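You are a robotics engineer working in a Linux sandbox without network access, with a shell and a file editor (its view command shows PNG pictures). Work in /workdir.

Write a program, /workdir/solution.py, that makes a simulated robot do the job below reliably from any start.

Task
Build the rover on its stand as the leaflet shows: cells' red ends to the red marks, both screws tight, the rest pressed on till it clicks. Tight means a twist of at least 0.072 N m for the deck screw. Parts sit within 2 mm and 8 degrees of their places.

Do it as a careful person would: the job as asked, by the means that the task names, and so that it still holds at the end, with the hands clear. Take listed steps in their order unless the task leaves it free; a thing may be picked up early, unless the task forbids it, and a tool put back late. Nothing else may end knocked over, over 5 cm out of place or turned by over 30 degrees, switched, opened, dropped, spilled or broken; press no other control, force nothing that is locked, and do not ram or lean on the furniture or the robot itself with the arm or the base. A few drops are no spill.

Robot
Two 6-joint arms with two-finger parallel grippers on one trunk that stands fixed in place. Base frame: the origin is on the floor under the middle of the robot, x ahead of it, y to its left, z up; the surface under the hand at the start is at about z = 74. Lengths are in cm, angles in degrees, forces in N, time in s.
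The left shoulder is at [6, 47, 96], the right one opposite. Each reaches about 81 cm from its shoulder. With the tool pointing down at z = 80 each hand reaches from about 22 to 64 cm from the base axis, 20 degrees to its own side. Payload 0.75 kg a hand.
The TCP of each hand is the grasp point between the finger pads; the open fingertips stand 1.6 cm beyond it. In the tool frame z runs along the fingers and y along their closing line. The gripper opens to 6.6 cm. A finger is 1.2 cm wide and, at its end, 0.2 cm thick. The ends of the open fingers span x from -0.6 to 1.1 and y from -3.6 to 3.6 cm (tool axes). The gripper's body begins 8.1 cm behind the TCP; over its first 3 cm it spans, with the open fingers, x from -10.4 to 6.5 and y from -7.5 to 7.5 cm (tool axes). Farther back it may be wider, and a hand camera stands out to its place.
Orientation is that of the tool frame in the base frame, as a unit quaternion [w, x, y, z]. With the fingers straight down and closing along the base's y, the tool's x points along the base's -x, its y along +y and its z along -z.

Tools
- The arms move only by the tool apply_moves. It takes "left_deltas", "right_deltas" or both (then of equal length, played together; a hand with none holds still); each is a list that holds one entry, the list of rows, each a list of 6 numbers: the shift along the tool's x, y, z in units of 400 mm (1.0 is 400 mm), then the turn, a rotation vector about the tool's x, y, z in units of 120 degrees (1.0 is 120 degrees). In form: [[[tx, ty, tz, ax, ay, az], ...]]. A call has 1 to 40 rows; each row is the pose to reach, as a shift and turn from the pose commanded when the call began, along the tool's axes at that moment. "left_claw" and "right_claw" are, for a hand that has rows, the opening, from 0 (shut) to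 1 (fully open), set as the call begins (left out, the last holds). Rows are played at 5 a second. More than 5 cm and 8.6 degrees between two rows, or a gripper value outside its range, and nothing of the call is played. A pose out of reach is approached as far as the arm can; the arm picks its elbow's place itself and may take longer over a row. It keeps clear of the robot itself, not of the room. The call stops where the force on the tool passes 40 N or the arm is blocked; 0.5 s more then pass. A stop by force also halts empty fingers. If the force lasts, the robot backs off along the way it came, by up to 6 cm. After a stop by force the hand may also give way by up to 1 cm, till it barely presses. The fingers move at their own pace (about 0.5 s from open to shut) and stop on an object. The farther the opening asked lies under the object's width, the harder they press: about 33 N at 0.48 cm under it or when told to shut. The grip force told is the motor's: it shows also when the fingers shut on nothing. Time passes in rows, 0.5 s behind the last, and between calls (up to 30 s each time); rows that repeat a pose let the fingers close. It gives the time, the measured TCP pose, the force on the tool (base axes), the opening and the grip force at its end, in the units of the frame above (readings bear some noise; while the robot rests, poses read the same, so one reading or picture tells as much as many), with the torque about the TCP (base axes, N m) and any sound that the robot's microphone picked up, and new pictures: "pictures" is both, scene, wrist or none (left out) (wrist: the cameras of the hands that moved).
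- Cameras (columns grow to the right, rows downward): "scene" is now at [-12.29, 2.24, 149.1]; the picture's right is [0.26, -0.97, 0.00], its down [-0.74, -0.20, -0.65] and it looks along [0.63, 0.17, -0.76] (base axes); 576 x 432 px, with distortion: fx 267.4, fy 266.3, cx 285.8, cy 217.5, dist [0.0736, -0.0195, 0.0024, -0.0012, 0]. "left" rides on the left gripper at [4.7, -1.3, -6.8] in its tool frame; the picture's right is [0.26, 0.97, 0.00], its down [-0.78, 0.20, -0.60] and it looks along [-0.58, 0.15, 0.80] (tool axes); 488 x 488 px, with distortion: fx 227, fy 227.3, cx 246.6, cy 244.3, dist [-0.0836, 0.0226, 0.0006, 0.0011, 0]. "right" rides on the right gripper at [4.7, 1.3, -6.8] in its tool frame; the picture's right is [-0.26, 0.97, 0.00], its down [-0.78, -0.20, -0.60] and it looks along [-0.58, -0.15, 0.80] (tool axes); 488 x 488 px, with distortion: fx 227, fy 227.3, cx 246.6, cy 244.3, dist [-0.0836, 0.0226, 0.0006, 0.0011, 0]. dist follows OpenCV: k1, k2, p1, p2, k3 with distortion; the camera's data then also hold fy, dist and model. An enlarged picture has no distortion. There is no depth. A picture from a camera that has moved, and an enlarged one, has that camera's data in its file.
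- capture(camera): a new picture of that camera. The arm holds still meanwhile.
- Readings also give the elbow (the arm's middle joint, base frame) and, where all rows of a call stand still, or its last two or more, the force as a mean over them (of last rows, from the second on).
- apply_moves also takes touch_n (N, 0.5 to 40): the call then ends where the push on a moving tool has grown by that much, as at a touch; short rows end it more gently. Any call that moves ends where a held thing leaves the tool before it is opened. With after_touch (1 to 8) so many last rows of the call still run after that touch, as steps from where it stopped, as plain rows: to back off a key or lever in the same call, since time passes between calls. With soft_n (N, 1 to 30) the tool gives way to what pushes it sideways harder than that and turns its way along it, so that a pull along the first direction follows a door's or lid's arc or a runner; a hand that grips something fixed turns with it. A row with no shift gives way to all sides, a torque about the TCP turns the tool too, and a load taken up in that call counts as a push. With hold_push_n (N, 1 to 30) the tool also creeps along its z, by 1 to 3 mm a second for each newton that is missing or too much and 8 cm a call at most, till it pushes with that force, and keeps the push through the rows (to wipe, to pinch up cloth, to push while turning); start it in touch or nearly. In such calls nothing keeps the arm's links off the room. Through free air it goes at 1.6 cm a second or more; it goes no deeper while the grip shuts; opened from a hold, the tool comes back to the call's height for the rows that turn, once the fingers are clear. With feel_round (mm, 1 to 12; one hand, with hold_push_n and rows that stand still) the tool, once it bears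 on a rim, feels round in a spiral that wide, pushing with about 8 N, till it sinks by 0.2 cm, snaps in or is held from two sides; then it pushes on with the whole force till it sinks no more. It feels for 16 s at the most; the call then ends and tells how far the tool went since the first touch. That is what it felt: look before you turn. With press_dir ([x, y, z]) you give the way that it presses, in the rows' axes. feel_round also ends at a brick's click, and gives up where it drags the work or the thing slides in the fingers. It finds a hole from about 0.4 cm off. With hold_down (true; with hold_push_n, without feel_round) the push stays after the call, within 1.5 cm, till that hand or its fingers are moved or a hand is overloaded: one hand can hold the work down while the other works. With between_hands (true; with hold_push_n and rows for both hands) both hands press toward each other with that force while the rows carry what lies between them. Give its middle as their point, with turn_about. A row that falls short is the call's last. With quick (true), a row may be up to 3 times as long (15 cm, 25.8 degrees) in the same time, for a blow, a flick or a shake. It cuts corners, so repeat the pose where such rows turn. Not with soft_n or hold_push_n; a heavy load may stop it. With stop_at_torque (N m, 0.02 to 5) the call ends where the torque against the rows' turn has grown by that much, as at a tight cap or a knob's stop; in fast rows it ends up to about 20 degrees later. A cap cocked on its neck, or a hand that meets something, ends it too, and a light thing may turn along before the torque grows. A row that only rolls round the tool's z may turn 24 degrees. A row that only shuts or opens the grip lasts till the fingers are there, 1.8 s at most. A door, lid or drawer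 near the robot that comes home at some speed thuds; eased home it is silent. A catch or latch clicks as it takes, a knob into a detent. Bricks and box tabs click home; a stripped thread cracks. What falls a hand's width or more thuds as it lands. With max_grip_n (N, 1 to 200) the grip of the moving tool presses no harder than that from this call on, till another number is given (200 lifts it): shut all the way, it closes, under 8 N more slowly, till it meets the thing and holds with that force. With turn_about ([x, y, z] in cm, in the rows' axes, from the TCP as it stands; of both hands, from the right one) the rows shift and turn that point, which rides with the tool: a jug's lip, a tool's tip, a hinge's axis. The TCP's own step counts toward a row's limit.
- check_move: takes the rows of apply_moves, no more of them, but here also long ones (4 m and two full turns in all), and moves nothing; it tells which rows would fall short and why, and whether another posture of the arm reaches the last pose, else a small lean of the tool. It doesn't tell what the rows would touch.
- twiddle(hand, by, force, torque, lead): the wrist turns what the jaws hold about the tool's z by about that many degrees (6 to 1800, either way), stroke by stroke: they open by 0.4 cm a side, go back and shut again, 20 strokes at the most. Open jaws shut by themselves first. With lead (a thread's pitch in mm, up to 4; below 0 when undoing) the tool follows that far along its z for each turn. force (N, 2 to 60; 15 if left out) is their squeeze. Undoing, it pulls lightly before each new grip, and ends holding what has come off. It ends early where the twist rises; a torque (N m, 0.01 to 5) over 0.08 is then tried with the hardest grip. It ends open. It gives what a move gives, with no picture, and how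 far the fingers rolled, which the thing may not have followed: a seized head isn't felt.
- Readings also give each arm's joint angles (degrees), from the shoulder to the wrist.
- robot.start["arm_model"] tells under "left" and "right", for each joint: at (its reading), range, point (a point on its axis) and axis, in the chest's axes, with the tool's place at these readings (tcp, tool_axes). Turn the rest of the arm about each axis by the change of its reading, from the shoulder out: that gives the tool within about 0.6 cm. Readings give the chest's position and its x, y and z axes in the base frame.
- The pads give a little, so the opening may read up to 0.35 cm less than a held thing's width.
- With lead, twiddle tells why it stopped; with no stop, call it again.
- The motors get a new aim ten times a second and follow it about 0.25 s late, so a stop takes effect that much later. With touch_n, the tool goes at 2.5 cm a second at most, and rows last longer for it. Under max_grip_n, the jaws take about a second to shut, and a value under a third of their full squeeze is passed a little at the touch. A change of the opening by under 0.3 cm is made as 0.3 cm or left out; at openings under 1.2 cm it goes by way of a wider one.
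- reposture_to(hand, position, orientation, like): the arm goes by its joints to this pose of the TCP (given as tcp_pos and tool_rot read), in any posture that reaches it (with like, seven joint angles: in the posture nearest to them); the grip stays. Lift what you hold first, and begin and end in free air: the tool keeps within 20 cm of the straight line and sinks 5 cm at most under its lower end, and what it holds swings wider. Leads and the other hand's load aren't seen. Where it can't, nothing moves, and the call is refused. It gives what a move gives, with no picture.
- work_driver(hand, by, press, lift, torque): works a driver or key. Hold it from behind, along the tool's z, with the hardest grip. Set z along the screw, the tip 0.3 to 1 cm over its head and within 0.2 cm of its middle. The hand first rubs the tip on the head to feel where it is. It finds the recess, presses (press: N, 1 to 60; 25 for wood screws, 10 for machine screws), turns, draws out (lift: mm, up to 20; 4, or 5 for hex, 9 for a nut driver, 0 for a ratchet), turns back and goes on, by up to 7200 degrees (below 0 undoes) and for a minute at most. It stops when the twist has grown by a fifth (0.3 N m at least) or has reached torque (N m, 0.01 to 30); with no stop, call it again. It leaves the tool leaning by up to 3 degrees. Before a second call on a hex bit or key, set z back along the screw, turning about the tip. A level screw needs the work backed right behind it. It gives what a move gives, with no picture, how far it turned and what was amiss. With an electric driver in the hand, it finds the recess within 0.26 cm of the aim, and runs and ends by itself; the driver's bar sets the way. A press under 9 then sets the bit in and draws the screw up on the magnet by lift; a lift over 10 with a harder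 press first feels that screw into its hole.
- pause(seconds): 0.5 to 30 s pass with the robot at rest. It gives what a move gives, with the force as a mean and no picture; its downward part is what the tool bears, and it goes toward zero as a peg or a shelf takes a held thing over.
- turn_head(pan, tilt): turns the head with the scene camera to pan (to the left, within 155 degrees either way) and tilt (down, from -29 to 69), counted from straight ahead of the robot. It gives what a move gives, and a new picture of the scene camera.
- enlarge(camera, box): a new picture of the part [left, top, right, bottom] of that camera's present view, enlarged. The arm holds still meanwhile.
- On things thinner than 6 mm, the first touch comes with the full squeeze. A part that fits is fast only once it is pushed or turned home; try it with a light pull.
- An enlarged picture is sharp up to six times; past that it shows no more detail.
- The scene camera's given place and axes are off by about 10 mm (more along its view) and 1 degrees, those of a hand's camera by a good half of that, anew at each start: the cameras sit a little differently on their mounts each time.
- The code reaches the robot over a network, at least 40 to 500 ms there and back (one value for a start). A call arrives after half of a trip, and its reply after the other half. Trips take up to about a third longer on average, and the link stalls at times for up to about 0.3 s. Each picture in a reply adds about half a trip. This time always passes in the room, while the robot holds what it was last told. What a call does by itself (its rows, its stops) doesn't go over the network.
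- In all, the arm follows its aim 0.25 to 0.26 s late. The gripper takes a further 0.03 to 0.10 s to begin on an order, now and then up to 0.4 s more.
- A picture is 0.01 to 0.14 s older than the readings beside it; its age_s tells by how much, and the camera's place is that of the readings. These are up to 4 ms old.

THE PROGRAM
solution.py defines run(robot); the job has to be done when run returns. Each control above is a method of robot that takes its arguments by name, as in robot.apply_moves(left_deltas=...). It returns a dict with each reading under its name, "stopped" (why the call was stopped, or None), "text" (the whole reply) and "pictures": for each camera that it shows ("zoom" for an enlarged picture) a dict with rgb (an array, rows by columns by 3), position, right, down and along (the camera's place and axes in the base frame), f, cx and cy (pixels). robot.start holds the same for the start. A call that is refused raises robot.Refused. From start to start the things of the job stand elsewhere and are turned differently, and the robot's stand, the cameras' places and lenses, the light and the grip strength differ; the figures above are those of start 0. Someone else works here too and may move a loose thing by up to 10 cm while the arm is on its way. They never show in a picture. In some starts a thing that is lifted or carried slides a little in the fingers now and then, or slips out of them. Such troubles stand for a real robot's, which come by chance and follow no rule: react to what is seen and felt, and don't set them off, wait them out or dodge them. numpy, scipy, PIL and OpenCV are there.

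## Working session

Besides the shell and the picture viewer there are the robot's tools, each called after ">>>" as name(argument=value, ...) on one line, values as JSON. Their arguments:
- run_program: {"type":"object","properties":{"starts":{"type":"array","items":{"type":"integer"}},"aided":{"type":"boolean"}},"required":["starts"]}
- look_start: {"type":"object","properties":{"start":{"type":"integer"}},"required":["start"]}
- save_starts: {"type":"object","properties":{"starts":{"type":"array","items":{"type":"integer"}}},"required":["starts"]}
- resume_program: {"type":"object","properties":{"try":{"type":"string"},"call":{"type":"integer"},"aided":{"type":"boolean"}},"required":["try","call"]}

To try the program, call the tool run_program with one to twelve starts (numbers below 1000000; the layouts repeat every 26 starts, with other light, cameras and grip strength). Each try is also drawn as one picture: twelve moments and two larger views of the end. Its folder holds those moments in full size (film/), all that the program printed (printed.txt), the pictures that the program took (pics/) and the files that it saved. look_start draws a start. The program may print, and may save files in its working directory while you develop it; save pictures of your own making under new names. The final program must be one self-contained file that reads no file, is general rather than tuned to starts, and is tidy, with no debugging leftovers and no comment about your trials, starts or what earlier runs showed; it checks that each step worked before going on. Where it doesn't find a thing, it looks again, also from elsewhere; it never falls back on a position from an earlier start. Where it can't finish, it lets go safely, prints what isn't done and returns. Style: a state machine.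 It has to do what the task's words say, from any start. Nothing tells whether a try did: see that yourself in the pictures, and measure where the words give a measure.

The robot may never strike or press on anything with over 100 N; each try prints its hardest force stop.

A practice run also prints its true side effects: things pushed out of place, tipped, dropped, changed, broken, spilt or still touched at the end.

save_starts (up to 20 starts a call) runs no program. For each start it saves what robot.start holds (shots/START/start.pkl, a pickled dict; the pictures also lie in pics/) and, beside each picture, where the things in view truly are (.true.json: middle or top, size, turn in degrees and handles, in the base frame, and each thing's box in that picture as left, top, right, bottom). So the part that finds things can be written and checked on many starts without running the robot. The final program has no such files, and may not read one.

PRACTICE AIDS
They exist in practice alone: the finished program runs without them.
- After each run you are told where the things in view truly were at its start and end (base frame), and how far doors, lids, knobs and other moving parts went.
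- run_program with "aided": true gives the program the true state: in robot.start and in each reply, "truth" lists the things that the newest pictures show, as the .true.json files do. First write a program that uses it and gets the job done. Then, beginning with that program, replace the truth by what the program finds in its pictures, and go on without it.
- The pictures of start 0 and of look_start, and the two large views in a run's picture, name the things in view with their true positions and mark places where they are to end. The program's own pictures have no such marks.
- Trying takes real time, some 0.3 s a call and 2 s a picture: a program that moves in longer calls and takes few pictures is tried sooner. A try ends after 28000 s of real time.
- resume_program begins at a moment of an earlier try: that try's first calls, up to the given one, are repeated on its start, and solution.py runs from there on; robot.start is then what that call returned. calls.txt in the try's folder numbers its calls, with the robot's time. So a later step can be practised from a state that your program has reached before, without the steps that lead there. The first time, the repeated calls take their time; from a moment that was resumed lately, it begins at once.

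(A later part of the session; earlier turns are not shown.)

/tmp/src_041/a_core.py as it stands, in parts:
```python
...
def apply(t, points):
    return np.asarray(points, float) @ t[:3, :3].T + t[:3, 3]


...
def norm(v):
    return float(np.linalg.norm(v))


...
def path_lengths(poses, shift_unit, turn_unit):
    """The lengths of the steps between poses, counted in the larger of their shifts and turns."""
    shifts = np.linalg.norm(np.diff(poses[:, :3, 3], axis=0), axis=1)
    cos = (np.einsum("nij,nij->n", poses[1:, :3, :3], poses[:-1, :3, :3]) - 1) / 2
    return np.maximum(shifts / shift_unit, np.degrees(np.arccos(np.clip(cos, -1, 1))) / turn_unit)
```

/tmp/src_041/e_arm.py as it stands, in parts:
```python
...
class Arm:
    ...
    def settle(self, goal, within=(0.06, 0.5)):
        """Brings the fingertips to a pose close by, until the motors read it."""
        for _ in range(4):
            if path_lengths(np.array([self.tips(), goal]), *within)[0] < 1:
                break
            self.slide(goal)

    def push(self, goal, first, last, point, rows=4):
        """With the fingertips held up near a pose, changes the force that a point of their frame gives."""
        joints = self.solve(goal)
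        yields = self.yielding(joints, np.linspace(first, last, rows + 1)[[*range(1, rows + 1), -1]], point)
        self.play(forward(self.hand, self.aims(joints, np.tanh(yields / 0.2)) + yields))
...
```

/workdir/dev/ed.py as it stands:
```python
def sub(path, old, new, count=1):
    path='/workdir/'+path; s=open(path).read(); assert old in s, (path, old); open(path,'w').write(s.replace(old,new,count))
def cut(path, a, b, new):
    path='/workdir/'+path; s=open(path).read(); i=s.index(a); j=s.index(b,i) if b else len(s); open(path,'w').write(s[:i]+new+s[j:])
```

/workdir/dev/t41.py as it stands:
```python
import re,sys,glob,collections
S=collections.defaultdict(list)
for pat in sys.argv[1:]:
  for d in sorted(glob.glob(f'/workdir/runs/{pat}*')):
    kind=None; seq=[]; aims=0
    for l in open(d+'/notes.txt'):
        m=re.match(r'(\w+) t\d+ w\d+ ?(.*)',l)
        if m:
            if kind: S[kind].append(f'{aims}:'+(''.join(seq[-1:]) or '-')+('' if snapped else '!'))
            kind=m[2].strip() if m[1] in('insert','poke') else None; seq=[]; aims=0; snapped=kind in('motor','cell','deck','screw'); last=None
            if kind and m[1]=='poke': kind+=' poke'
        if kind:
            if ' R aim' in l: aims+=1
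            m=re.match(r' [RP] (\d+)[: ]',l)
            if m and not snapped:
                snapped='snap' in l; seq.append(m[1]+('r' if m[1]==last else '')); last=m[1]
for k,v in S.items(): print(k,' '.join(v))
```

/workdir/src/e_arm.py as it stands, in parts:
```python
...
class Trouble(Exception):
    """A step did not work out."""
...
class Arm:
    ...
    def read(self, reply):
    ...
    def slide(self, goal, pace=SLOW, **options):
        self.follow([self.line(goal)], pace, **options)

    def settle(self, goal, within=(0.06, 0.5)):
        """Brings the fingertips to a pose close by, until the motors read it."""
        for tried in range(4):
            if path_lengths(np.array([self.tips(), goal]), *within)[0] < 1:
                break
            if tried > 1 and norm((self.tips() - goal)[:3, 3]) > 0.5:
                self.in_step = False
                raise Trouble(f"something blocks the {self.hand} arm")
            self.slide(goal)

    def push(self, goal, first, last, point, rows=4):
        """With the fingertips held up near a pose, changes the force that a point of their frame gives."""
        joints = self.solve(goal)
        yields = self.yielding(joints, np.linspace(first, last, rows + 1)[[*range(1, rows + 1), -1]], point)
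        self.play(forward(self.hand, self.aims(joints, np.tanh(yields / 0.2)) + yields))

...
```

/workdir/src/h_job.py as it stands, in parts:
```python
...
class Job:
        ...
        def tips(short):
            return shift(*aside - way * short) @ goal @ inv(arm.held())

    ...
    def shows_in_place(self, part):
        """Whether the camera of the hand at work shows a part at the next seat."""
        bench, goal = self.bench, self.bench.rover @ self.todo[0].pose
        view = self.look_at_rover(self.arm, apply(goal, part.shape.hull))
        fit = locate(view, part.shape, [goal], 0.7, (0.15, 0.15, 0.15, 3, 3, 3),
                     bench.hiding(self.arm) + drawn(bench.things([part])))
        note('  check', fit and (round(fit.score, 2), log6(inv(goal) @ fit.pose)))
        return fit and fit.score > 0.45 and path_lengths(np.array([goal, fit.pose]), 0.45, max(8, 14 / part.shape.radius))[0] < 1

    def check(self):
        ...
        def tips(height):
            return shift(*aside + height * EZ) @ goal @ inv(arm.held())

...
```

>>> resume_program(try="041_start2", call=405)

```text
start 2: the program ran to its end; ended at 1043 s after 65 calls; force stops 0; side effects: none; picture: runs/045_start2/film.png
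truly, at the start (base frame, cm): gear motor middle [49.7, 15.5, 75.1], turned -153.0 degrees; gear motor middle [43.5, -8.4, 75.1], turned -170.0 degrees; battery cell middle [41.6, 21.2, 74.9], turned 0.0 degrees; battery cell middle [51.6, 34.2, 74.9], turned -129.0 degrees; rover deck middle [42.0, -16.9, 76.0], turned -94.0 degrees; motor clip middle [34.1, 2.1, 74.6], turned -39.0 degrees; motor clip middle [60.3, 0.5, 74.6], turned 22.0 degrees; front bumper middle [51.6, 41.2, 74.8], turned 173.0 degrees; deck screw middle [34.3, -34.0, 74.3], turned -167.0 degrees; rover controller middle [60.6, 27.1, 74.8], turned -88.0 degrees; motor shield middle [35.6, 32.7, 74.9], turned 78.0 degrees; sonar sensor middle [59.9, 10.8, 74.7], turned 52.0 degrees; lamp dome middle [72.4, -28.6, 74.6], turned 104.0 degrees; lamp dome middle [36.1, 7.2, 74.6], turned 12.0 degrees; rover antenna middle [35.4, 41.5, 74.8], turned -34.0 degrees; rover wheel middle [58.7, 19.1, 77.0], turned -178.0 degrees
truly, at the end (base frame, cm): gear motor middle [51.4, 8.2, 77.9], turned 180.0 degrees; gear motor middle [51.3, -0.4, 77.9], turned 179.0 degrees; battery cell middle [43.3, 4.0, 77.7], turned -91.0 degrees; battery cell middle [46.4, 4.0, 77.7], turned 89.0 degrees; rover deck middle [42.0, -16.9, 76.0], turned -94.0 degrees; motor clip middle [49.6, 7.5, 78.2], turned 90.0 degrees; motor clip middle [49.5, 0.3, 78.2], turned 89.0 degrees; front bumper middle [40.5, 4.0, 77.6], turned -91.0 degrees; deck screw middle [34.3, -34.0, 74.3], turned -167.0 degrees; rover controller middle [60.6, 27.1, 74.8], turned -88.0 degrees; motor shield middle [35.6, 32.7, 74.9], turned 78.0 degrees; sonar sensor middle [59.9, 10.8, 74.7], turned 52.0 degrees; lamp dome middle [72.4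, -28.6, 74.6], turned 104.0 degrees; lamp dome middle [36.1, 7.2, 74.6], turned 12.0 degrees; rover antenna middle [35.4, 41.5, 74.8], turned -34.0 degrees; rover wheel middle [58.7, 19.1, 77.0], turned -178.0 degrees
```

>>> resume_program(try="041_start3", call=333)

```text
start 3: the program ran to its end; ended at 1231 s after 128 calls; force stops 0; side effects: none; picture: runs/046_start3/film.png
truly, at the start (base frame, cm): gear motor middle [35.0, -3.4, 75.1], turned 161.0 degrees; gear motor middle [35.8, -15.5, 75.1], turned -177.0 degrees; battery cell middle [35.3, 15.3, 74.9], turned -166.0 degrees; battery cell middle [63.8, 29.5, 74.9], turned 37.0 degrees; rover deck middle [48.9, -27.1, 75.7], turned -90.0 degrees; motor clip middle [54.9, 25.3, 74.6], turned -140.0 degrees; motor clip middle [44.9, -18.6, 74.6], turned 54.0 degrees; front bumper middle [54.4, 16.6, 74.8], turned 31.0 degrees; deck screw middle [35.3, -32.8, 74.4], turned -46.0 degrees; deck screw middle [31.1, -21.3, 74.3], turned -120.0 degrees; rover controller middle [36.6, 28.5, 74.8], turned 150.0 degrees; motor shield middle [48.0, 31.0, 74.9], turned -137.0 degrees; sonar sensor middle [64.9, 16.5, 74.7], turned 67.0 degrees; lamp dome middle [51.6, -14.9, 74.6], turned -34.0 degrees; lamp dome middle [47.8, -37.7, 74.6], turned 23.0 degrees; rover antenna middle [61.5, 1.4, 74.8], turned -41.0 degrees
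truly, at the end (base frame, cm): gear motor middle [51.3, -1.7, 77.9], turned -180.0 degrees; gear motor middle [51.4, -10.3, 77.9], turned -180.0 degrees; battery cell middle [46.4, -5.9, 77.7], turned 90.0 degrees; battery cell middle [43.2, -6.0, 77.7], turned -90.0 degrees; rover deck middle [48.9, -27.1, 75.7], turned -90.0 degrees; motor clip middle [49.5, -2.4, 78.2], turned 90.0 degrees; motor clip middle [49.6, -9.6, 78.2], turned 91.0 degrees; front bumper middle [40.5, -6.0, 77.6], turned -90.0 degrees; deck screw middle [35.3, -32.8, 74.4], turned -46.0 degrees; rover controller middle [36.6, 28.5, 74.8], turned 150.0 degrees; motor shield middle [48.0, 31.0, 74.9], turned -137.0 degrees; sonar sensor middle [64.9, 16.5, 74.7], turned 67.0 degrees; lamp dome middle [51.6, -14.9, 74.6], turned -34.0 degrees; lamp dome middle [47.8, -37.7, 74.6], turned 23.0 degrees; rover antenna middle [28.7, -6.0, 74.3], turned -42.0 degrees; rover wheel middle [50.7, 4.0, 77.0], turned -174.0 degrees
check: the bumper is not in its place
insert: something blocks the left arm
```

```bash
cd /workdir; for r in 045 046; do grep -v "^   #" runs/${r}_*/notes.txt | cut -c1-150 | head -50; done
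```

```text
resumed /workdir/runs/041_start2/ck_899.9.pkl 900.0 [array([0., 0., 0.]), array([ 0.01, -0.02,  0.  ])]
CK call 405
choose t0 w0 bumper
pick t0 w1 bumper left cost 1.6 direct True bumper tilt 10>10 w2.28 at [51. 42. 75.]
carry t918 w7 bumper
insert t925 w10 bumper
  hold 19 [ 4.35 -0.8   0.  ] 14
 R aim [0 0 0]: m [ -3  -1 130] 0.1 F [ 8 -7 -4]  #7
 R 0.5: m [10  5 76] 0.5 F [2 0 6]  #7
 R stir0.07: m [-3 -6 66] 0.2 F [-8  6  3]  #7
 R 0: m [-3 -4 -3] 0.3 F [-6  4  8]  #7
check t966 w30 bumper
  check (np.float64(0.89), array([-0.15,  0.  ,  0.06,  0.27,  0.37, -0.05]))
poke t966 w32 bumper
  hold 19 [ 4.35 -0.8   0.  ] 50
 P 8 [7 2 5] F [ 2 -5 17] 
 P 13 [4 1 1] F [-4  2 18] 
 P 16 [-1 -1  1] F [-2  0 21] 
   > 464 apply_moves heard: snap
 P 16 [-1 -2 -6] F [-10   6  20] snap
resumed /workdir/runs/041_start3/ck_921.4.pkl 921.9 [array([ 0.01,  0.02, -0.01]), array([-0.03,  0.01, -0.02])]
CK call 333
choose t0 w0 bumper
pick t0 w2 bumper left cost 1.6 direct True bumper tilt 10>10 w2.28 at [57. 15. 75.]
carry t952 w11 bumper
insert t968 w20 bumper
  hold 19 [ 4.24 -1.14  0.04] 14
 R aim [0 0 0]: m [ -8  -5 106] 0.4 F [-2  2  2]  #10
 R 0.5: m [-2  2 68] 0.3 F [-2  1  3]  #10
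 R 0: m [ 0  7 19] 0.3 F [ 1 -1  7]  #10
check t1015 w47 bumper
  check (np.float64(0.65), array([ 0.03,  0.31,  0.38, 14.68,  1.36, -0.39]))
  check (np.float64(0.72), array([-0.01,  0.17,  0.16,  8.  , -0.6 ,  0.14]))
  !! Trouble('the bumper is not in its place')
recover t1027 w52 bumper
CK call 377
choose t1030 w53 bumper
pick t1032 w55 bumper right cost 2.1 direct True bumper tilt 13>10 w2.28 at [43. -7. 78.]
carry t1063 w64 bumper
insert t1070 w69 bumper
  hold 19 [-4.35 -0.8   0.  ] 14
  !! Trouble('something blocks the left arm')
recover t1085 w75 bumper
carry t1099 w81 bumper
insert t1105 w85 bumper
  hold 19 [-4.35 -0.8   0.  ] 14
 R aim [0 0 0]: m [-10   3 141] 0.4 F [ 3  2 -4]  #31
 R 0.5: m [  4 -13  59] 0.3 F [0 1 5]  #31
 R 0: m [10 -4 -4] 0.3 F [2 1 6]  #31
check t1152 w112 bumper
  check (np.float64(0.83), array([ 0.06, -0.2 ,  0.24,  5.73,  3.37,  2.76]))
poke t1152 w113 bumper
  hold 19 [-3.97 -0.86  0.32] 40
 P 8 [-5  5  3] F [ 5  8 17] 
   > 455 apply_moves heard: snap
 P 13 [ 0  3 -7] F [-1  3 21] snap
```

```bash
cd /workdir; cat > dev/tq.sh <<'E'
#!/bin/bash
# tq.sh RUN a b : hand | aim-joints | joints, force
sed -n "$2,$3p" /workdir/runs/$1*/torque.txt | awk -v n=$2 '{printf "%d h%s |", n++, $1; for(i=2;i<=7;i++) printf " %.1f", $i-$(i+6); printf " |"; for(i=8;i<=13;i++) printf " %.1f",$i; printf " | %.0f %.0f %.0f\n",$14,$15,$16}'
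E
chmod +x dev/tq.sh; dev/tq.sh 046 40 58; grep -n "   >" runs/046*/notes.txt | cut -c1-200
```

```text
40 h1 | -0.0 -2.4 -0.5 -0.8 -0.2 0.8 | 48.1 33.3 99.3 -10.2 29.9 145.0 | -1 2 0
41 h1 | -0.2 -2.3 -0.6 -0.1 -0.2 0.0 | 48.2 33.2 99.3 -10.9 29.9 145.8 | -0 2 -1
42 h1 | 0.0 -2.6 -0.7 0.2 0.1 -0.6 | 48.2 30.3 98.8 -9.8 33.2 144.8 | 0 -1 -5
43 h1 | -0.1 -0.2 -0.9 0.1 0.4 0.1 | 44.2 32.5 93.0 6.9 42.7 129.7 | -8 -7 1
44 h1 | 0.2 -2.8 0.6 -0.3 -0.7 0.3 | 45.9 31.7 94.7 1.1 39.8 135.0 | 9 8 -5
45 h0 | 0.1 -0.2 -1.1 0.2 0.3 0.1 | 47.1 60.1 41.4 10.9 66.1 -124.6 | -13 14 2
46 h0 | 0.0 -0.4 -0.5 0.0 0.0 -0.0 | 47.1 61.1 42.3 11.0 64.5 -124.9 | -7 9 3
47 h0 | 0.0 -3.2 -0.0 0.1 -0.3 0.2 | 47.1 61.0 40.9 10.8 65.2 -124.8 | 3 -5 -4
48 h0 | 0.0 -1.8 -0.3 0.1 -0.1 0.0 | 47.1 60.9 40.9 10.7 65.2 -124.8 | 4 -4 0
49 h0 | -0.0 -3.4 0.2 0.1 -0.6 -0.0 | 47.1 59.6 39.1 10.4 68.3 -124.3 | -0 1 -5
50 h0 | -0.0 0.1 -0.7 0.1 0.2 0.3 | -6.7 -17.4 97.4 -0.2 100.3 -6.8 | -6 -1 -5
51 h1 | 0.2 -0.3 -0.1 -0.2 0.2 0.1 | 47.2 31.7 95.4 -4.3 38.7 139.9 | 0 -0 3
52 h1 | -0.1 -0.3 -0.8 -0.0 0.2 -0.1 | 45.7 33.6 90.6 1.7 46.1 134.4 | -7 -8 1
53 h0 | 0.2 -0.0 -1.3 0.3 0.4 0.3 | 46.6 60.8 40.0 10.9 66.7 54.9 | -12 13 1
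54 h0 | -0.0 -0.3 -0.8 0.1 0.2 0.0 | 46.6 62.2 39.4 11.1 65.6 54.8 | -3 2 2
55 h0 | -0.1 -3.4 0.4 -0.1 -0.3 0.2 | 46.6 62.3 38.9 11.1 66.4 54.8 | 5 -6 -4
56 h0 | -0.1 -3.2 -0.3 -0.1 -0.0 0.1 | 46.6 62.1 40.0 11.0 65.8 55.0 | 15 -16 -4
57 h0 | -0.1 -0.4 -1.0 -0.1 0.5 -0.2 | 46.6 62.2 39.8 11.0 65.5 54.9 | -13 12 3
58 h0 | 0.0 -0.4 -0.6 0.0 0.1 0.1 | 46.6 62.9 39.6 11.0 65.0 54.5 | 1 0 4
70:   > 455 apply_moves heard: snap
```

```bash
cd /workdir; cat > /tmp/e4.py <<'E'
exec(open('/workdir/dev/ed.py').read())
G='src/g_plan.py'; H='src/h_job.py'; F='src/f_bench.py'; A='src/e_arm.py'
cut(A,'''        for tried in range(4):''','''    def push(self''','''        for _ in range(4):
            if path_lengths(np.array([self.tips(), goal]), *within)[0] < 1:
                return
            self.slide(goal)
        if norm((self.tips() - goal)[:3, 3]) > 0.6:
            self.in_step = False
            raise Trouble(f"something blocks the {self.hand} arm")

''')
sub(H,'''        return fit and fit.score > 0.45 and path_lengths(np.array([goal, fit.pose]), 0.45, max(8, 14 / part.shape.radius))[0] < 1
''','''        if not fit or fit.score < 0.45:
            return False
        moved_by = np.linalg.norm(apply(fit.pose, part.shape.hull) - apply(goal, part.shape.hull), axis=1)
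        return moved_by.mean() < 0.3 or path_lengths(np.array([goal, fit.pose]), 0.45, max(8, 14 / part.shape.radius))[0] < 1
''')
E
python3 /tmp/e4.py; dev/mk.sh hook; cp -r src /tmp/src_047
```

```text
2997 solution.py
```

>>> run_program(starts=[4,5,6,7])

```text
start 4: the program ran to its end; ended at 4409 s after 2235 calls; force stops 2, the hardest at 40 N; side effects: none; picture: runs/047_start4/film.png
truly, at the start (base frame, cm): gear motor middle [40.6, 26.4, 75.1], turned -176.0 degrees; gear motor middle [47.2, 1.3, 75.1], turned -165.0 degrees; battery cell middle [33.9, 38.2, 74.9], turned -11.0 degrees; battery cell middle [33.1, 30.6, 74.9], turned -103.0 degrees; rover deck middle [45.8, -7.6, 76.0], turned -82.0 degrees; motor clip middle [53.8, 25.3, 74.6], turned 168.0 degrees; motor clip middle [35.5, 12.5, 74.6], turned -74.0 degrees; front bumper middle [59.8, 49.2, 74.8], turned 137.0 degrees; deck screw middle [35.2, -21.3, 74.4], turned 2.0 degrees; deck screw middle [59.3, -9.2, 74.3], turned -61.0 degrees; rover controller middle [33.5, 46.2, 74.8], turned 1.0 degrees; motor shield middle [64.9, 32.6, 74.9], turned 72.0 degrees; sonar sensor middle [61.7, 24.9, 74.7], turned 97.0 degrees; lamp dome middle [61.9, -2.1, 74.6], turned 1.0 degrees; rover antenna middle [34.9, 21.1, 74.8], turned -156.0 degrees; rover wheel middle [53.3, 31.9, 77.0], turned 171.0 degrees
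truly, at the end (base frame, cm): gear motor middle [51.5, 18.2, 77.9], turned 179.0 degrees; gear motor middle [51.3, 9.6, 77.9], turned 179.0 degrees; battery cell middle [43.4, 14.1, 77.7], turned -91.0 degrees; battery cell middle [46.5, 14.0, 77.7], turned 89.0 degrees; rover deck middle [47.7, 13.9, 80.8], turned -91.0 degrees; motor clip middle [49.7, 17.5, 78.2], turned 89.0 degrees; motor clip middle [49.6, 10.3, 78.2], turned 88.0 degrees; front bumper middle [40.6, 14.1, 77.6], turned -91.0 degrees; deck screw middle [41.3, 15.9, 80.4], turned 5.0 degrees; deck screw middle [54.1, 12.8, 80.3], turned 52.0 degrees; rover controller middle [33.5, 46.2, 74.8], turned 1.0 degrees; motor shield middle [64.9, 32.6, 74.9], turned 72.0 degrees; sonar sensor middle [61.7, 24.9, 74.7], turned 97.0 degrees; lamp dome middle [57.2, 15.9, 74.7], turned -93.0 degrees; lamp dome middle [61.9, -2.1, 74.6], turned 1.0 degrees; rover antenna middle [34.9, 21.1, 74.8], turned -156.0 degrees
pick: the grip on the green dome is 0.0 cm wide, which doesn't fit
watch: the rover can't be made out
insert: the rover can't be made out
pick: the screw is not where it was
take_driver: the driver is not where it was
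drive: the right arm was stopped: stopped in row 15 (right hand): the 
drive: the rover sits askew on its stand
drive: the right arm was stopped: stopped in row 1 (left hand): the fo
drive: the driver has not tightened the screw
Not done: a screw is not tight

start 5: the program ran to its end; ended at 2089 s after 1047 calls; force stops 0; side effects: none; picture: runs/047_start5/film.png
truly, at the start (base frame, cm): gear motor middle [40.5, -7.5, 75.1], turned -156.0 degrees; gear motor middle [39.3, -30.3, 75.1], turned -179.0 degrees; battery cell middle [51.2, 5.4, 74.9], turned 109.0 degrees; battery cell middle [52.3, 15.6, 74.9], turned 75.0 degrees; rover deck middle [32.3, -42.5, 75.8], turned 96.0 degrees; motor clip middle [50.5, -11.7, 74.6], turned 166.0 degrees; motor clip middle [31.4, -60.2, 74.6], turned 118.0 degrees; front bumper middle [56.5, 0.8, 74.8], turned -96.0 degrees; deck screw middle [44.7, -34.6, 74.4], turned 15.0 degrees; deck screw middle [28.9, -50.8, 74.4], turned -179.0 degrees; rover controller middle [32.2, 13.0, 74.8], turned 136.0 degrees; motor shield middle [64.0, 4.5, 74.9], turned 112.0 degrees; sonar sensor middle [40.2, 12.8, 74.7], turned 137.0 degrees; lamp dome middle [55.3, -23.4, 74.6], turned 0.0 degrees; lamp dome middle [54.0, -20.0, 74.6], turned -104.0 degrees; rover antenna middle [64.2, 11.9, 74.8], turned -23.0 degrees
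truly, at the end (base frame, cm): gear motor middle [46.4, -16.7, 77.9], turned 179.0 degrees; gear motor middle [46.3, -25.4, 77.9], turned 179.0 degrees; battery cell middle [41.4, -21.0, 77.7], turned 89.0 degrees; battery cell middle [38.3, -21.0, 77.7], turned -90.0 degrees; rover deck middle [42.6, -21.0, 80.8], turned -91.0 degrees; motor clip middle [44.6, -17.4, 78.2], turned 90.0 degrees; motor clip middle [44.5, -24.6, 78.2], turned 89.0 degrees; front bumper middle [35.5, -20.9, 77.6], turned -91.0 degrees; deck screw middle [49.1, -22.2, 80.3], turned -25.0 degrees; deck screw middle [36.2, -19.1, 80.4], turned -101.0 degrees; rover controller middle [43.2, -21.0, 81.6], turned -91.0 degrees; motor shield middle [42.9, -21.0, 82.7], turned -91.0 degrees; sonar sensor middle [37.3, -20.9, 82.4], turned -91.0 degrees; lamp dome middle [39.3, -19.0, 81.8], turned 100.0 degrees; lamp dome middle [39.2, -23.0, 81.8], turned -78.0 degrees; rover antenna middle [47.4, -21.1, 83.8], turned -79.0 degrees
pick: the deck is not where it was
pick: the green dome is not where it was

start 6: the program ran to its end; ended at 2545 s after 988 calls; force stops 1, the hardest at 40 N; side effects: none; picture: runs/047_start6/film.png
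truly, at the start (base frame, cm): gear motor middle [30.5, 19.1, 75.1], turned -160.0 degrees; gear motor middle [37.9, -4.2, 75.1], turned 180.0 degrees; battery cell middle [45.4, 21.2, 74.9], turned 99.0 degrees; battery cell middle [28.4, 34.9, 74.9], turned 53.0 degrees; rover deck middle [61.1, -22.7, 74.8], turned -144.0 degrees; motor clip middle [44.9, 0.0, 74.6], turned 144.0 degrees; motor clip middle [44.6, -8.4, 74.6], turned 50.0 degrees; front bumper middle [47.5, 45.7, 74.8], turned -29.0 degrees; deck screw middle [30.9, -25.0, 74.4], turned 77.0 degrees; deck screw middle [28.9, 1.0, 74.3], turned 76.0 degrees; rover controller middle [47.5, 31.7, 74.8], turned -165.0 degrees; motor shield middle [56.6, 36.4, 74.9], turned 12.0 degrees; sonar sensor middle [57.2, 28.7, 74.7], turned 3.0 degrees; lamp dome middle [61.8, -11.0, 74.6], turned 41.0 degrees; lamp dome middle [28.3, 5.5, 74.6], turned -159.0 degrees; rover antenna middle [53.6, 10.7, 74.8], turned 123.0 degrees
truly, at the end (base frame, cm): gear motor middle [46.5, 13.2, 77.9], turned 179.0 degrees; gear motor middle [46.4, 4.6, 77.9], turned 179.0 degrees; battery cell middle [41.4, 9.0, 77.7], turned 89.0 degrees; battery cell middle [38.3, 9.0, 77.7], turned -91.0 degrees; rover deck middle [42.7, 9.0, 80.8], turned -91.0 degrees; motor clip middle [44.7, 12.5, 78.2], turned 89.0 degrees; motor clip middle [44.6, 5.3, 78.2], turned 90.0 degrees; front bumper middle [35.6, 9.0, 77.6], turned -91.0 degrees; deck screw middle [36.2, 10.8, 80.4], turned -55.0 degrees; deck screw middle [49.1, 7.8, 80.3], turned 35.0 degrees; rover controller middle [43.3, 9.0, 81.6], turned -91.0 degrees; motor shield middle [43.0, 9.0, 82.7], turned -91.0 degrees; sonar sensor middle [37.4, 9.0, 82.4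], turned -91.0 degrees; lamp dome middle [39.3, 11.0, 81.8], turned 117.0 degrees; lamp dome middle [39.3, 7.0, 81.8], turned -83.0 degrees; rover antenna middle [47.5, 8.9, 83.8], turned 22.0 degrees
pick: the right arm was stopped: stopped in row 2 (right hand): the fo

start 7: the program ran to its end; ended at 2306 s after 954 calls; force stops 0; side effects: none; picture: runs/047_start7/film.png
truly, at the start (base frame, cm): gear motor middle [43.7, 22.7, 75.1], turned -176.0 degrees; gear motor middle [30.1, 2.9, 75.1], turned 154.0 degrees; battery cell middle [34.0, 26.3, 74.9], turned 178.0 degrees; battery cell middle [29.2, 43.6, 74.9], turned 89.0 degrees; rover deck middle [39.6, -11.0, 75.8], turned -88.0 degrees; motor clip middle [30.9, 20.3, 74.6], turned -63.0 degrees; motor clip middle [27.9, -23.3, 74.6], turned 33.0 degrees; front bumper middle [63.3, 38.1, 74.8], turned 87.0 degrees; deck screw middle [50.3, -13.1, 74.3], turned -96.0 degrees; deck screw middle [59.7, -13.0, 74.4], turned -119.0 degrees; rover controller middle [49.2, 44.2, 74.8], turned 159.0 degrees; motor shield middle [64.1, 48.4, 74.9], turned -115.0 degrees; sonar sensor middle [29.3, 13.0, 74.7], turned 50.0 degrees; lamp dome middle [34.4, -29.5, 74.6], turned -116.0 degrees; rover antenna middle [51.5, 34.5, 74.8], turned -138.0 degrees; rover wheel middle [54.0, 19.2, 77.0], turned 176.0 degrees
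truly, at the end (base frame, cm): gear motor middle [46.5, 13.3, 77.9], turned 180.0 degrees; gear motor middle [46.4, 4.6, 77.9], turned 180.0 degrees; battery cell middle [41.4, 9.0, 77.7], turned 90.0 degrees; battery cell middle [38.4, 9.0, 77.7], turned -91.0 degrees; rover deck middle [42.8, 8.9, 80.8], turned -90.0 degrees; motor clip middle [44.7, 12.5, 78.2], turned 90.0 degrees; motor clip middle [44.6, 5.3, 78.2], turned 90.0 degrees; front bumper middle [35.6, 9.0, 77.6], turned -90.0 degrees; deck screw middle [49.1, 7.8, 80.3], turned -16.0 degrees; deck screw middle [36.2, 10.8, 80.4], turned -38.0 degrees; rover controller middle [43.4, 8.9, 81.6], turned -90.0 degrees; motor shield middle [43.1, 8.9, 82.7], turned -90.0 degrees; sonar sensor middle [37.5, 9.0, 82.4], turned -91.0 degrees; lamp dome middle [39.4, 11.0, 81.8], turned 10.0 degrees; lamp dome middle [39.3, 7.0, 81.8], turned -83.0 degrees; rover antenna middle [47.6, 8.9, 83.8], turned 67.0 degrees
pick: the clip is not where it was
pick: the grip on the bumper is 0.53 cm wide, which doesn't fit
```

```bash
cd /workdir; python3 - <<'E'
import cv2,numpy as np
ims=[cv2.imread(f'runs/047_start{k}/film.png')[600:1000] for k in (5,6,7)]
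cv2.imwrite('v/a.png',np.vstack(ims))
E
python3 dev/t41.py 047; grep -v "^   #" runs/047_start4/notes.txt | grep -n "^[a-z]\|!!\|heard\|stopped" | awk -F: '{printf "%s:%s%s%s; ", $1,$2,$3,$4}' | sed -E 's/ w[0-9]+//g; s/choose t[0-9]+ [a-z ]+; //g; s/ +/ /g' | sed -E 's/.*(pick t[0-9]+ deck)/\1/' | cut -c1-5000
```

```text
motor 1:- 1:- 1:- 1:- 1:- 1:- 1:- 1:-
clip 1:13 1:13 1:13 1:13 1:13 1:13 1:13 1:13
cell 1:- 1:- 1:- 1:- 1:- 1:- 1:- 1:-
bumper 1:0! 1:0! 1:0! 1:0!
bumper poke 0:16 0:16 0:16 0:16
deck 1:- 1:- 1:- 1:-
screw 0:- 1:- 2:- 2:- 1:- 2:- 1:- 1:- 1:-
controller 1:16 1:13 1:13
shield 1:13 1:13 1:13
sonar 1:13 1:13 1:8
antenna 1:8 1:13 1:13
red dome 1:13 2:13 1:13
green dome 1:13 1:13 1:13
green dome poke 0:13
wheel 1:20 2:0r! 1:16 1:16 1:16r 1:16r 1:16r
pick t1014 deck left cost 0.6 direct True deck tilt 16>10.79 at [44. -1. 76.]; 115:carry t1047 deck; 116:insert t1052 deck; 121:check t1097 deck; 124:125:pick t1109 screw right cost 7.8 direct True screw tilt 11>70.9 at [ 36. -19. 74.]; 128:carry t1141 screw; 129:watch t1150 screw; 130: !! Trouble("the rover can't be made out"); 131:recover t1158 screw; 132:carry t1166 screw; 133:watch t1171 screw; 136:insert t1209 screw; 138: !! Trouble("the rover can't be made out"); 139:recover t1231 screw; 140:set_down t1248 screw; 142:143:pick t1264 screw right cost 6.7 direct True screw tilt 41>40.9 at [ 34. -15. 74.]; 146:carry t1297 screw; 147:insert t1306 screw; 152:check t1348 screw; 155:156:pick t1358 screw right cost 16.0 direct False screw tilt 31>50.9 at [60. -7. 74.]; 157: !! Trouble('the screw is not where it was'); 158:recover t1365 screw; 160:161:hunt t1375 screw; 163:164:pick t1405 screw right cost 5.8 direct False screw tilt 34>34 wNone at [66. -9. 74.]; 168:set_down t1437 screw; 170:171:pick t1453 screw left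 cost 12.1 direct True screw tilt 21>60.9 at [33. -7. 74.]; 174:carry t1492 screw; 175:insert t1500 screw; 182:check t1542 screw; 185:186:take_driver t1554 controller; 187: !! Trouble('the driver is not where it was'); 188:recover t1577 controller; 190:191:take_driver t1582 controller; 193:194:drive t1613 controller; 201: > 723 apply_moves heard click; 207:208:drive t1696 controller; 209: > 734 apply_moves stopped in row 15 (right hand) the force on the tool passed its limit at 40 N (the readings are from after the stop); the commanded pose is now the measured one; 210: !! Trouble('the right arm was stopped stopped in row 15 (right hand) the force on the tool passed its limit at 40 N (the readings are from after the stop); the commanded pose is now the measured one'); 211:recover t1707 controller; 213:214:drive t1709 controller; 215: !! Trouble('the rover sits askew on its stand'); 216:recover t1714 controller; 217:reseat t1721 controller; 221:recover t1752 controller; 223:224:drive t1759 controller; 231: > 790 apply_moves heard click | stopped in row 1 (left hand) the force on the tool passed its limit at 40 N (the readings are from after the stop); the commanded pose is now the measured one; 232: !! Trouble('the right arm was stopped stopped in row 1 (left hand) the force on the tool passed its limit at 40 N (the readings are from after the stop); the commanded pose is now the measured one'); 233:recover t1832 controller; 235:236:drive t1846 controller; 251: !! Trouble('the driver has not tightened the screw'); 252:recover t1943 controller; 254:255:return_driver t1944 controller; 261:262:take_driver t1986 controller; 264:265:return_driver t2015 controller; 271:272:take_driver t2049 controller; 274:275:return_driver t2078 controller; 281:282:take_driver t2112 controller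; 284:285:return_driver t2140 controller; 291:292:take_driver t2174 controller; 294:295:return_driver t2204 controller; 301:302:take_driver t2237 controller; 304:305:return_driver t2268 controller; 311:312:take_driver t2296 controller; 314:315:return_driver t2330 controller; 321:322:take_driver t2364 controller; 324:325:return_driver t2392 controller; 331:332:take_driver t2426 controller; 334:335:return_driver t2453 controller; 341:342:take_driver t2487 controller; 344:345:return_driver t2516 controller; 351:352:take_driver t2550 controller; 354:355:return_driver t2577 controller; 361:362:take_driver t2610 controller; 364:365:return_driver t2643 controller; 371:372:take_driver t2676 controller; 374:375:return_driver t2702 controller; 381:382:take_driver t2735 controller; 384:385:return_driver t2764 controller; 391:392:take_driver t2798 controller; 394:395:return_driver t2825 controller; 401:402:take_driver t2858 controller; 404:405:return_driver t2892 controller; 411:412:take_driver t2922 controller; 414:415:return_driver t2948 controller; 421:422:take_driver t2978 controller; 424:425:return_driver t3005 controller; 431:432:take_driver t3038 controller; 434:435:return_driver t3066 controller; 441:442:take_driver t3094 controller; 444:445:return_driver t3121 controller; 451:452:take_driver t3155 controller; 454:455:return_driver t3187 controller; 461:462:take_driver t3218 controller; 464:465:return_driver t3244 controller; 471:472:take_driver t3276 controller; 474:475:return_driver t3303 controller; 481:482:take_driver t3336 controller; 484:485:return_driver t3361 controller; 491:492:take_driver t3395 controller; 494:495:return_driver t3423 controller; 506:507:take_driver t3483 controller; 509:510:return_driver t3508 controller; 516:517:take_driver t3541 controller; 519:520:return_driver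 t3574 controller; 526:527:take_driver t3608 controller; 529:530:return_driver t3631 controller; 536:537:take_driver t3666 controller; 539:540:return_driver t3699 controller; 550:551:take_driver t3767 controller; 553:554:return_driver t3798 controller; 560:561:take_driver t3828 controller; 563:564:return_driver t3851 controller; 573:574:take_driver t390
```

View /workdir/v/a.png

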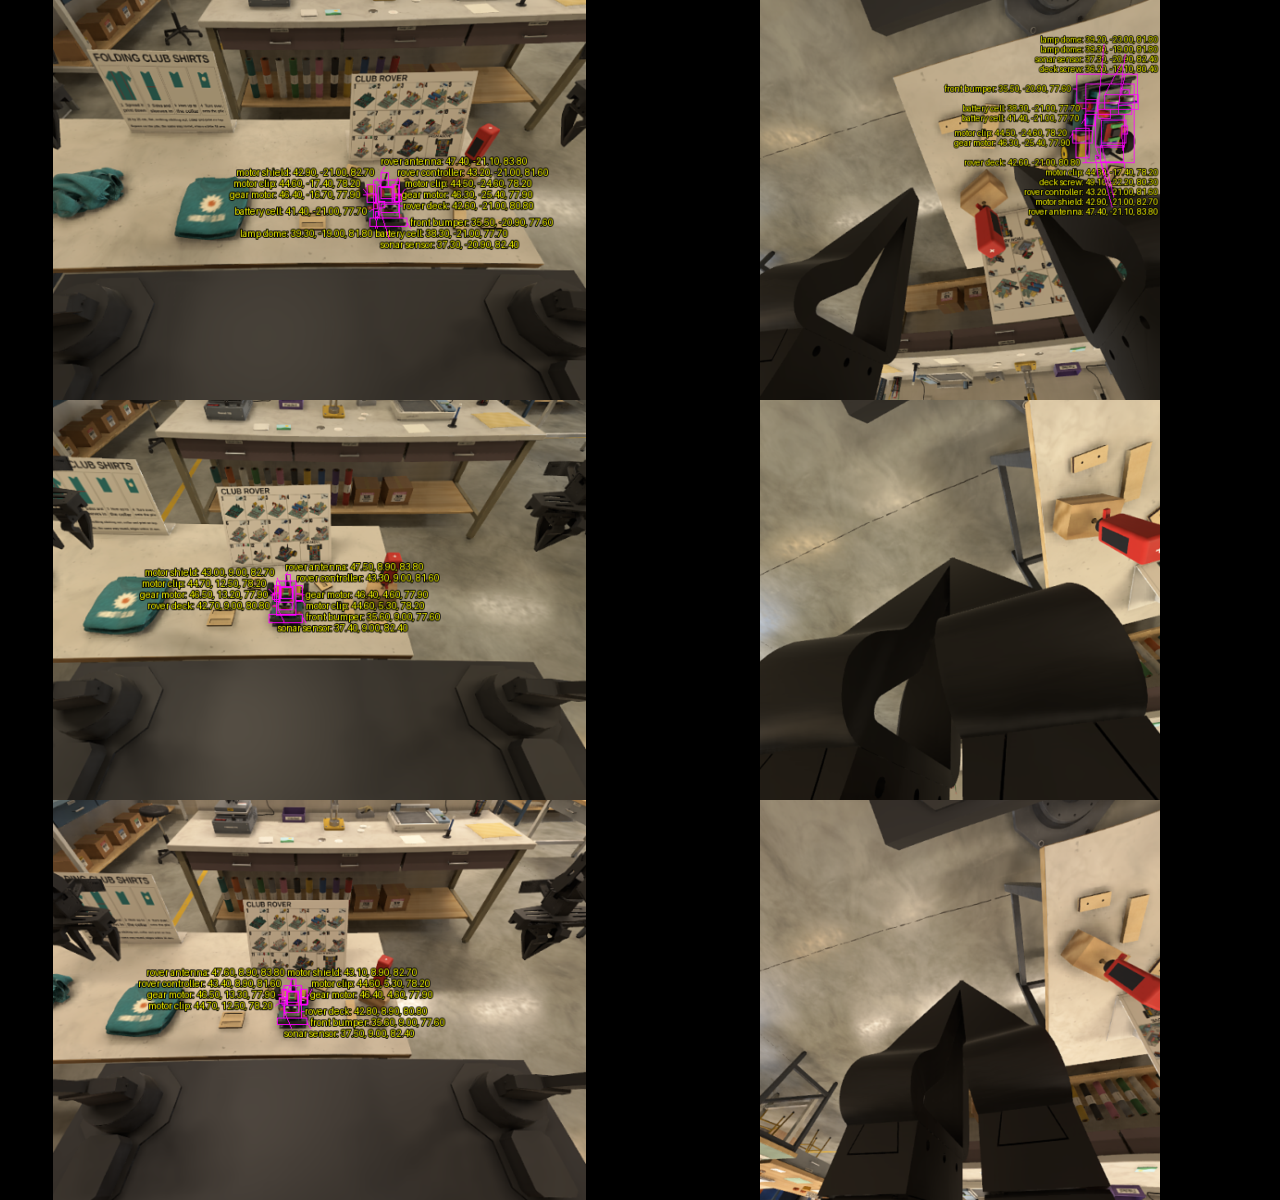

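```bash
cd /workdir; sed -n '/^take_driver t1554/,/^return_driver t1944/p' runs/047_start4/notes.txt | grep -v "^choose\|^recover" | cut -c1-150
```

```text
take_driver t1554 w888 controller
   #238 driver 0.58 sh0.89 [ 0.47  0.78 -0.04 -3.93  0.72 12.6 ] n1 r2.5 0.1s
   #239 holder 0.70 sh0.72 [ 0.19  0.36  0.65 -0.25  0.79  1.1 ] n1 r1.0 0.1s
   #240 driver 0.52 sh0.93 [ 0.99 -0.47  0.03  2.41 -2.52 13.2 ] n1 r1.0 0.1s
   #241 holder 0.78 sh0.83 [-0.03 -0.04 -0.16 -0.31 -0.03 -0.11] n1 r1.0 0.1s
   #242 driver 0.37 sh0.86 [-1.3   0.02  0.14 -2.86  2.91 -0.26] n1 r1.0 0.1s
  !! Trouble('the driver is not where it was')
CK call 680
take_driver t1582 w899 controller
   #243 driver 0.75 sh0.88 [-1.3   0.1   0.37  0.23  0.42  1.38] n1 r2.5 0.0s
   #244 holder 0.87 sh0.70 [ 0.07  0.09 -0.08 -0.11 -0.17 -0.02] n1 r1.0 0.0s
   #245 driver 0.93 sh0.91 [-0.08 -0.32  0.13 -0.35  1.19 -0.09] n1 r1.0 0.1s
   #246 holder 0.86 sh0.62 [-0.09 -0.21 -0.16 -0.12  0.03  0.05] n1 r1.0 0.0s
   #247 driver 0.93 sh0.93 [ 0.06  0.03 -0.03  0.11  0.09 -0.06] n1 r1.0 0.1s
   #248 holder 0.82 sh0.54 [ 0.12  0.05 -0.09 -0.22  1.21  0.13] n1 r1.0 0.0s
CK call 693
drive t1613 w912 controller
   #249 driver 0.96 sh0.53 [ 0.01 -0.01  0.09 -0.22 -0.08  0.01] n7 r1.0 0.1s
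   #250 bit 0.20 sh0.86 [-3.07 -0.53 -0.06 -1.63 16.49 -0.52] n7 r2.5 0.1s
   #251 bit 0.27 sh0.65 [-3.08 -0.08 -0.01  0.04 15.53  0.32] n25 r2.5 0.1s
   #252 built 0.85 sh0.48 [-0.02 -0.01  0.06  0.49 -0.35  0.58] n7 r0.8 0.3s
   #253 driver 0.95 sh0.54 [-0.   -0.    0.   -0.03 -0.01  0.04] n7 r1.0 0.1s
   #254 bit 0.87 sh0.70 [-0.01  0.04 -0.19  1.01  0.06 -0.29] n7 r2.5 0.1s
   #255 built 0.74 sh0.69 [ 0.03  0.07  0.06  0.07 -0.02  0.16] n7 r0.8 0.3s
   #256 built 0.75 sh0.30 [ 0.02  0.03  0.04  0.05 -0.06  0.09] n7 r0.6 0.2s
   #257 bit 0.88 sh0.92 [-0.04 -0.01 -0.1  -0.64 -0.42 -2.  ] n7 r0.8 0.1s
  watch 1 [-0.02 -0.04 -0.08 -0.04  0.12 -0.02] [-0.86 -0.15  0.49]
   #258 built 0.86 sh0.44 [-0.02  0.    0.04  0.22  0.   -0.11] n7 r0.8 0.3s
   #259 built 0.89 sh0.07 [ 0.03 -0.01  0.1   0.04 -0.21 -0.24] n7 r0.6 0.2s
   #260 bit 0.91 sh0.93 [ 0.14  0.06  0.07 -0.17  0.4  -0.23] n7 r0.6 0.1s
  watch 2 [-0.03 -0.01  0.01 -0.02  0.05 -0.02] [-0.18  0.85  0.49]
  hold 17 [-3.97 -0.74  0.32] 40
   #261 built 0.85 sh0.81 [ 0.02 -0.01  0.05  0.09 -0.01  0.03] n7 r0.7 0.3s
 R 4: m [ -1   2 -33] 0.5 F [-2 -3  4]  #261
 R 8: m [ -6   2 -45] 0.3 F [3 2 9]  #261
 R 12: m [ -5   0 -73] 0.4 F [-7 -6 13]  #261
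   > 723 apply_moves heard: click
 R 12: m [ -6   1 -91] 0.6 F [ 0  0 14] click #261
 R 12: m [ -7   1 -91] 0.6 F [ 0  0 16] click #261
  draw 0.07 [0.05 0.16 0.84] [-6.7 -6.9 -3.3]
  drawn 2.211308631507964 [-0.06  0.03  2.1 ] [ 1.   1.8 -9.2]
CK call 730
drive t1696 w972 controller
   #262 driver 0.95 sh0.53 [ 0.   -0.02  0.09 -0.34 -0.1   0.13] n7 r1.0 0.1s
   #263 bit 0.89 sh0.68 [-0.01  0.07 -0.22  1.63  0.22  0.57] n7 r2.5 0.1s
   > 734 apply_moves stopped in row 15 (right hand): the force on the tool passed its limit at 40 N (the readings are from after the stop); the comman
  !! Trouble('the right arm was stopped: stopped in row 15 (right hand): the force on the tool passed its limit at 40 N (the readings are from after t
CK call 736
drive t1709 w978 controller
   #264 driver 0.95 sh0.53 [ 0.01 -0.01 -0.01 -0.15  0.3   0.02] n7 r1.0 0.1s
   #265 bit 0.91 sh0.52 [-0.02  0.13 -0.1   0.23 -0.84 -0.74] n7 r2.5 0.1s
   #266 built 0.53 sh0.78 [ 0.3   0.05  0.02  0.61  0.22 -1.67] n7 r0.8 0.4s
   #267 built 0.55 sh0.78 [ 0.31  0.05  0.01  0.45  0.38 -1.66] n25 r0.8 1.1s
   #268 built 0.75 sh0.77 [ 0.63 -0.    0.43  0.15 10.03 -0.89] n9 r0.8 0.6s
  !! Trouble('the rover sits askew on its stand')
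reseat t1721 w989 controller
  drag [-0.35  0.18 -0.74] [-0.64 -0.02  0.  ] [ 1.   -0.02  0.  ] [-1.23 -0.65  5.  ] [ -0.     0.24   0.44 -10.03   0.27  -0.89]
  drag [-0.44  0.19 -0.72] [-0.64 -0.02  0.  ] [ 1.   -0.02  0.  ] [-1.23 -0.65  5.  ] [ -0.     0.24   0.44 -10.03   0.27  -0.89]
  drag [-0.56  0.2  -0.74] [-0.64 -0.02  0.  ] [ 1.   -0.02  0.  ] [-1.23 -0.65  5.  ] [ -0.     0.24   0.44 -10.03   0.27  -0.89]
   #269 built 0.80 sh0.54 [-0.01  0.02  0.04  0.05 -0.08 -0.32] n7 r0.7 0.3s
CK call 758
drive t1759 w1014 controller
   #270 driver 0.96 sh0.53 [ 0.02  0.01  0.03  0.01  0.03 -0.3 ] n7 r1.0 0.1s
   #271 bit 0.84 sh0.71 [ 0.02  0.04 -0.03  1.3  -0.84 -0.54] n7 r2.5 0.1s
   #272 built 0.79 sh0.88 [ 0.03  0.06  0.06  0.36 -0.21 -0.34] n7 r0.9 0.4s
   #273 driver 0.95 sh0.53 [ 0.01 -0.    0.01 -0.17  0.1  -0.04] n7 r1.0 0.1s
   #274 bit 0.85 sh0.68 [ 0.    0.02  0.03  0.98 -0.64 -0.09] n7 r2.5 0.1s
   #275 built 0.83 sh1.00 [-0.05  0.12  0.03 -0.04  0.09 -0.14] n7 r0.8 0.3s
   #276 built 0.80 sh0.06 [-0.06  0.16  0.07  0.13 -0.06  0.05] n7 r0.6 0.2s
   #277 bit 0.95 sh0.90 [ 0.08 -0.11 -0.11 -0.34 -0.06 -1.26] n7 r0.8 0.1s
  watch 1 [-0.03  0.05 -0.04  0.12  0.1  -0.05] [-0.86 -0.15  0.49]
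   #278 built 0.79 sh0.61 [-0.   -0.12 -0.04  0.41  0.01 -0.13] n7 r0.8 0.5s
   #279 built 0.72 sh0.07 [-0.07 -0.15 -0.03 -0.12 -0.24 -0.12] n7 r0.6 0.3s
   #280 bit 0.92 sh0.94 [-0.19  0.04  0.05 -0.03 -0.59 -0.15] n7 r0.6 0.1s
  watch 2 [-0.07 -0.01 -0.01  0.    0.07  0.21] [ 0.15 -0.86  0.49]
  hold 22 [-3.97 -3.64  0.32] 40
   #281 built 0.77 sh0.83 [0.06 0.11 0.05 0.15 0.11 0.37] n7 r0.7 0.3s
 R 4: m [ -9  -7 -36] 0.2 F [-1  0  5]  #281
 R 8: m [ -6 -12 -53] 0.8 F [-1 -1  8]  #281
 R 12: m [ -5 -11 -81] 0.6 F [-2 -4 15]  #281
   > 790 apply_moves heard: click | stopped in row 1 (left hand): the force on the tool passed its limit at 40 N (the readings are from after the stop
  !! Trouble('the right arm was stopped: stopped in row 1 (left hand): the force on the tool passed its limit at 40 N (the readings are from after the
CK call 796
drive t1846 w1074 controller
   #282 driver 0.94 sh0.72 [ 0.03  0.01  0.06  0.68 -1.13  0.34] n7 r1.0 0.1s
   #283 bit 0.80 sh0.67 [-0.    0.03  0.05  1.11 -0.85  0.23] n7 r2.5 0.1s
   #284 built 0.80 sh0.89 [ 0.01 -0.03  0.    0.14 -0.15 -0.22] n7 r0.7 0.5s
   #285 driver 0.95 sh0.72 [-0.   -0.01  0.   -0.22  0.1   0.01] n7 r1.0 0.2s
   #286 bit 0.81 sh0.68 [-0.01  0.02  0.09  1.19 -0.9   0.13] n7 r2.5 0.1s
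   #287 built 0.77 sh0.56 [-0.03  0.04  0.03  0.03  0.13 -0.45] n7 r0.8 0.3s
   #288 built 0.82 sh0.04 [-0.05  0.06  0.05  0.13 -0.09 -0.26] n7 r0.6 0.2s
   #289 bit 0.96 sh0.90 [ 0.03 -0.12 -0.1  -0.33 -0.05 -1.41] n7 r0.8 0.1s
  watch 1 [-0.   -0.   -0.03  0.02  0.02 -0.08] [-0.83 -0.21  0.51]
   #290 built 0.76 sh0.62 [ 0.04 -0.06 -0.01  0.42 -0.05  0.  ] n7 r0.8 0.3s
   #291 built 0.74 sh0.07 [ 0.03 -0.09 -0.05  0.14 -0.28  0.11] n7 r0.6 0.3s
   #292 bit 0.93 sh0.92 [ 0.06  0.02 -0.05  0.31 -1.23 -1.27] n7 r0.6 0.1s
  watch 2 [-0.01  0.   -0.02  0.03  0.02  0.  ] [ 0.15 -0.86  0.49]
  hold 22 [-3.97 -3.64  0.32] 40
   #293 built 0.78 sh0.84 [0.03 0.09 0.05 0.16 0.1  0.21] n7 r0.7 0.3s
 R 4: m [ 22  -6 -56] 0.7 F [ -6 -10   2]  #293
 R 8: m [ 20   4 -58] 1.1 F [-2 -3 12]  #293
 R 12: m [ 20   6 -61] 1.1 F [-4 -5 17]  #293
 R 12: m [ 21   5 -60] 0.8 F [-5 -7 14]  #293
 R 12: m [ 18   5 -60] 0.7 F [-4 -6 15]  #293
 R 12: m [ 18   5 -60] 0.7 F [-4 -5 14]  #293
 R 15: m [ 20   4 -61] 0.7 F [-3 -4 17]  #293
 R 15: m [ 20   4 -61] 0.8 F [-2 -4 18]  #293
 R 15: m [ 18   2 -61] 0.8 F [-1 -2 17]  #293
  draw 0.07 [0.06 0.4  1.68] [ 9.5 18.7 -9.2]
  drawn 1.910571291601417 [ 0.06 -0.02  1.04] [ 8.5 12.8 -9.8]
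  !! Trouble('the driver has not tightened the screw')
CK call 839
return_driver t1944 w1144 controller
```

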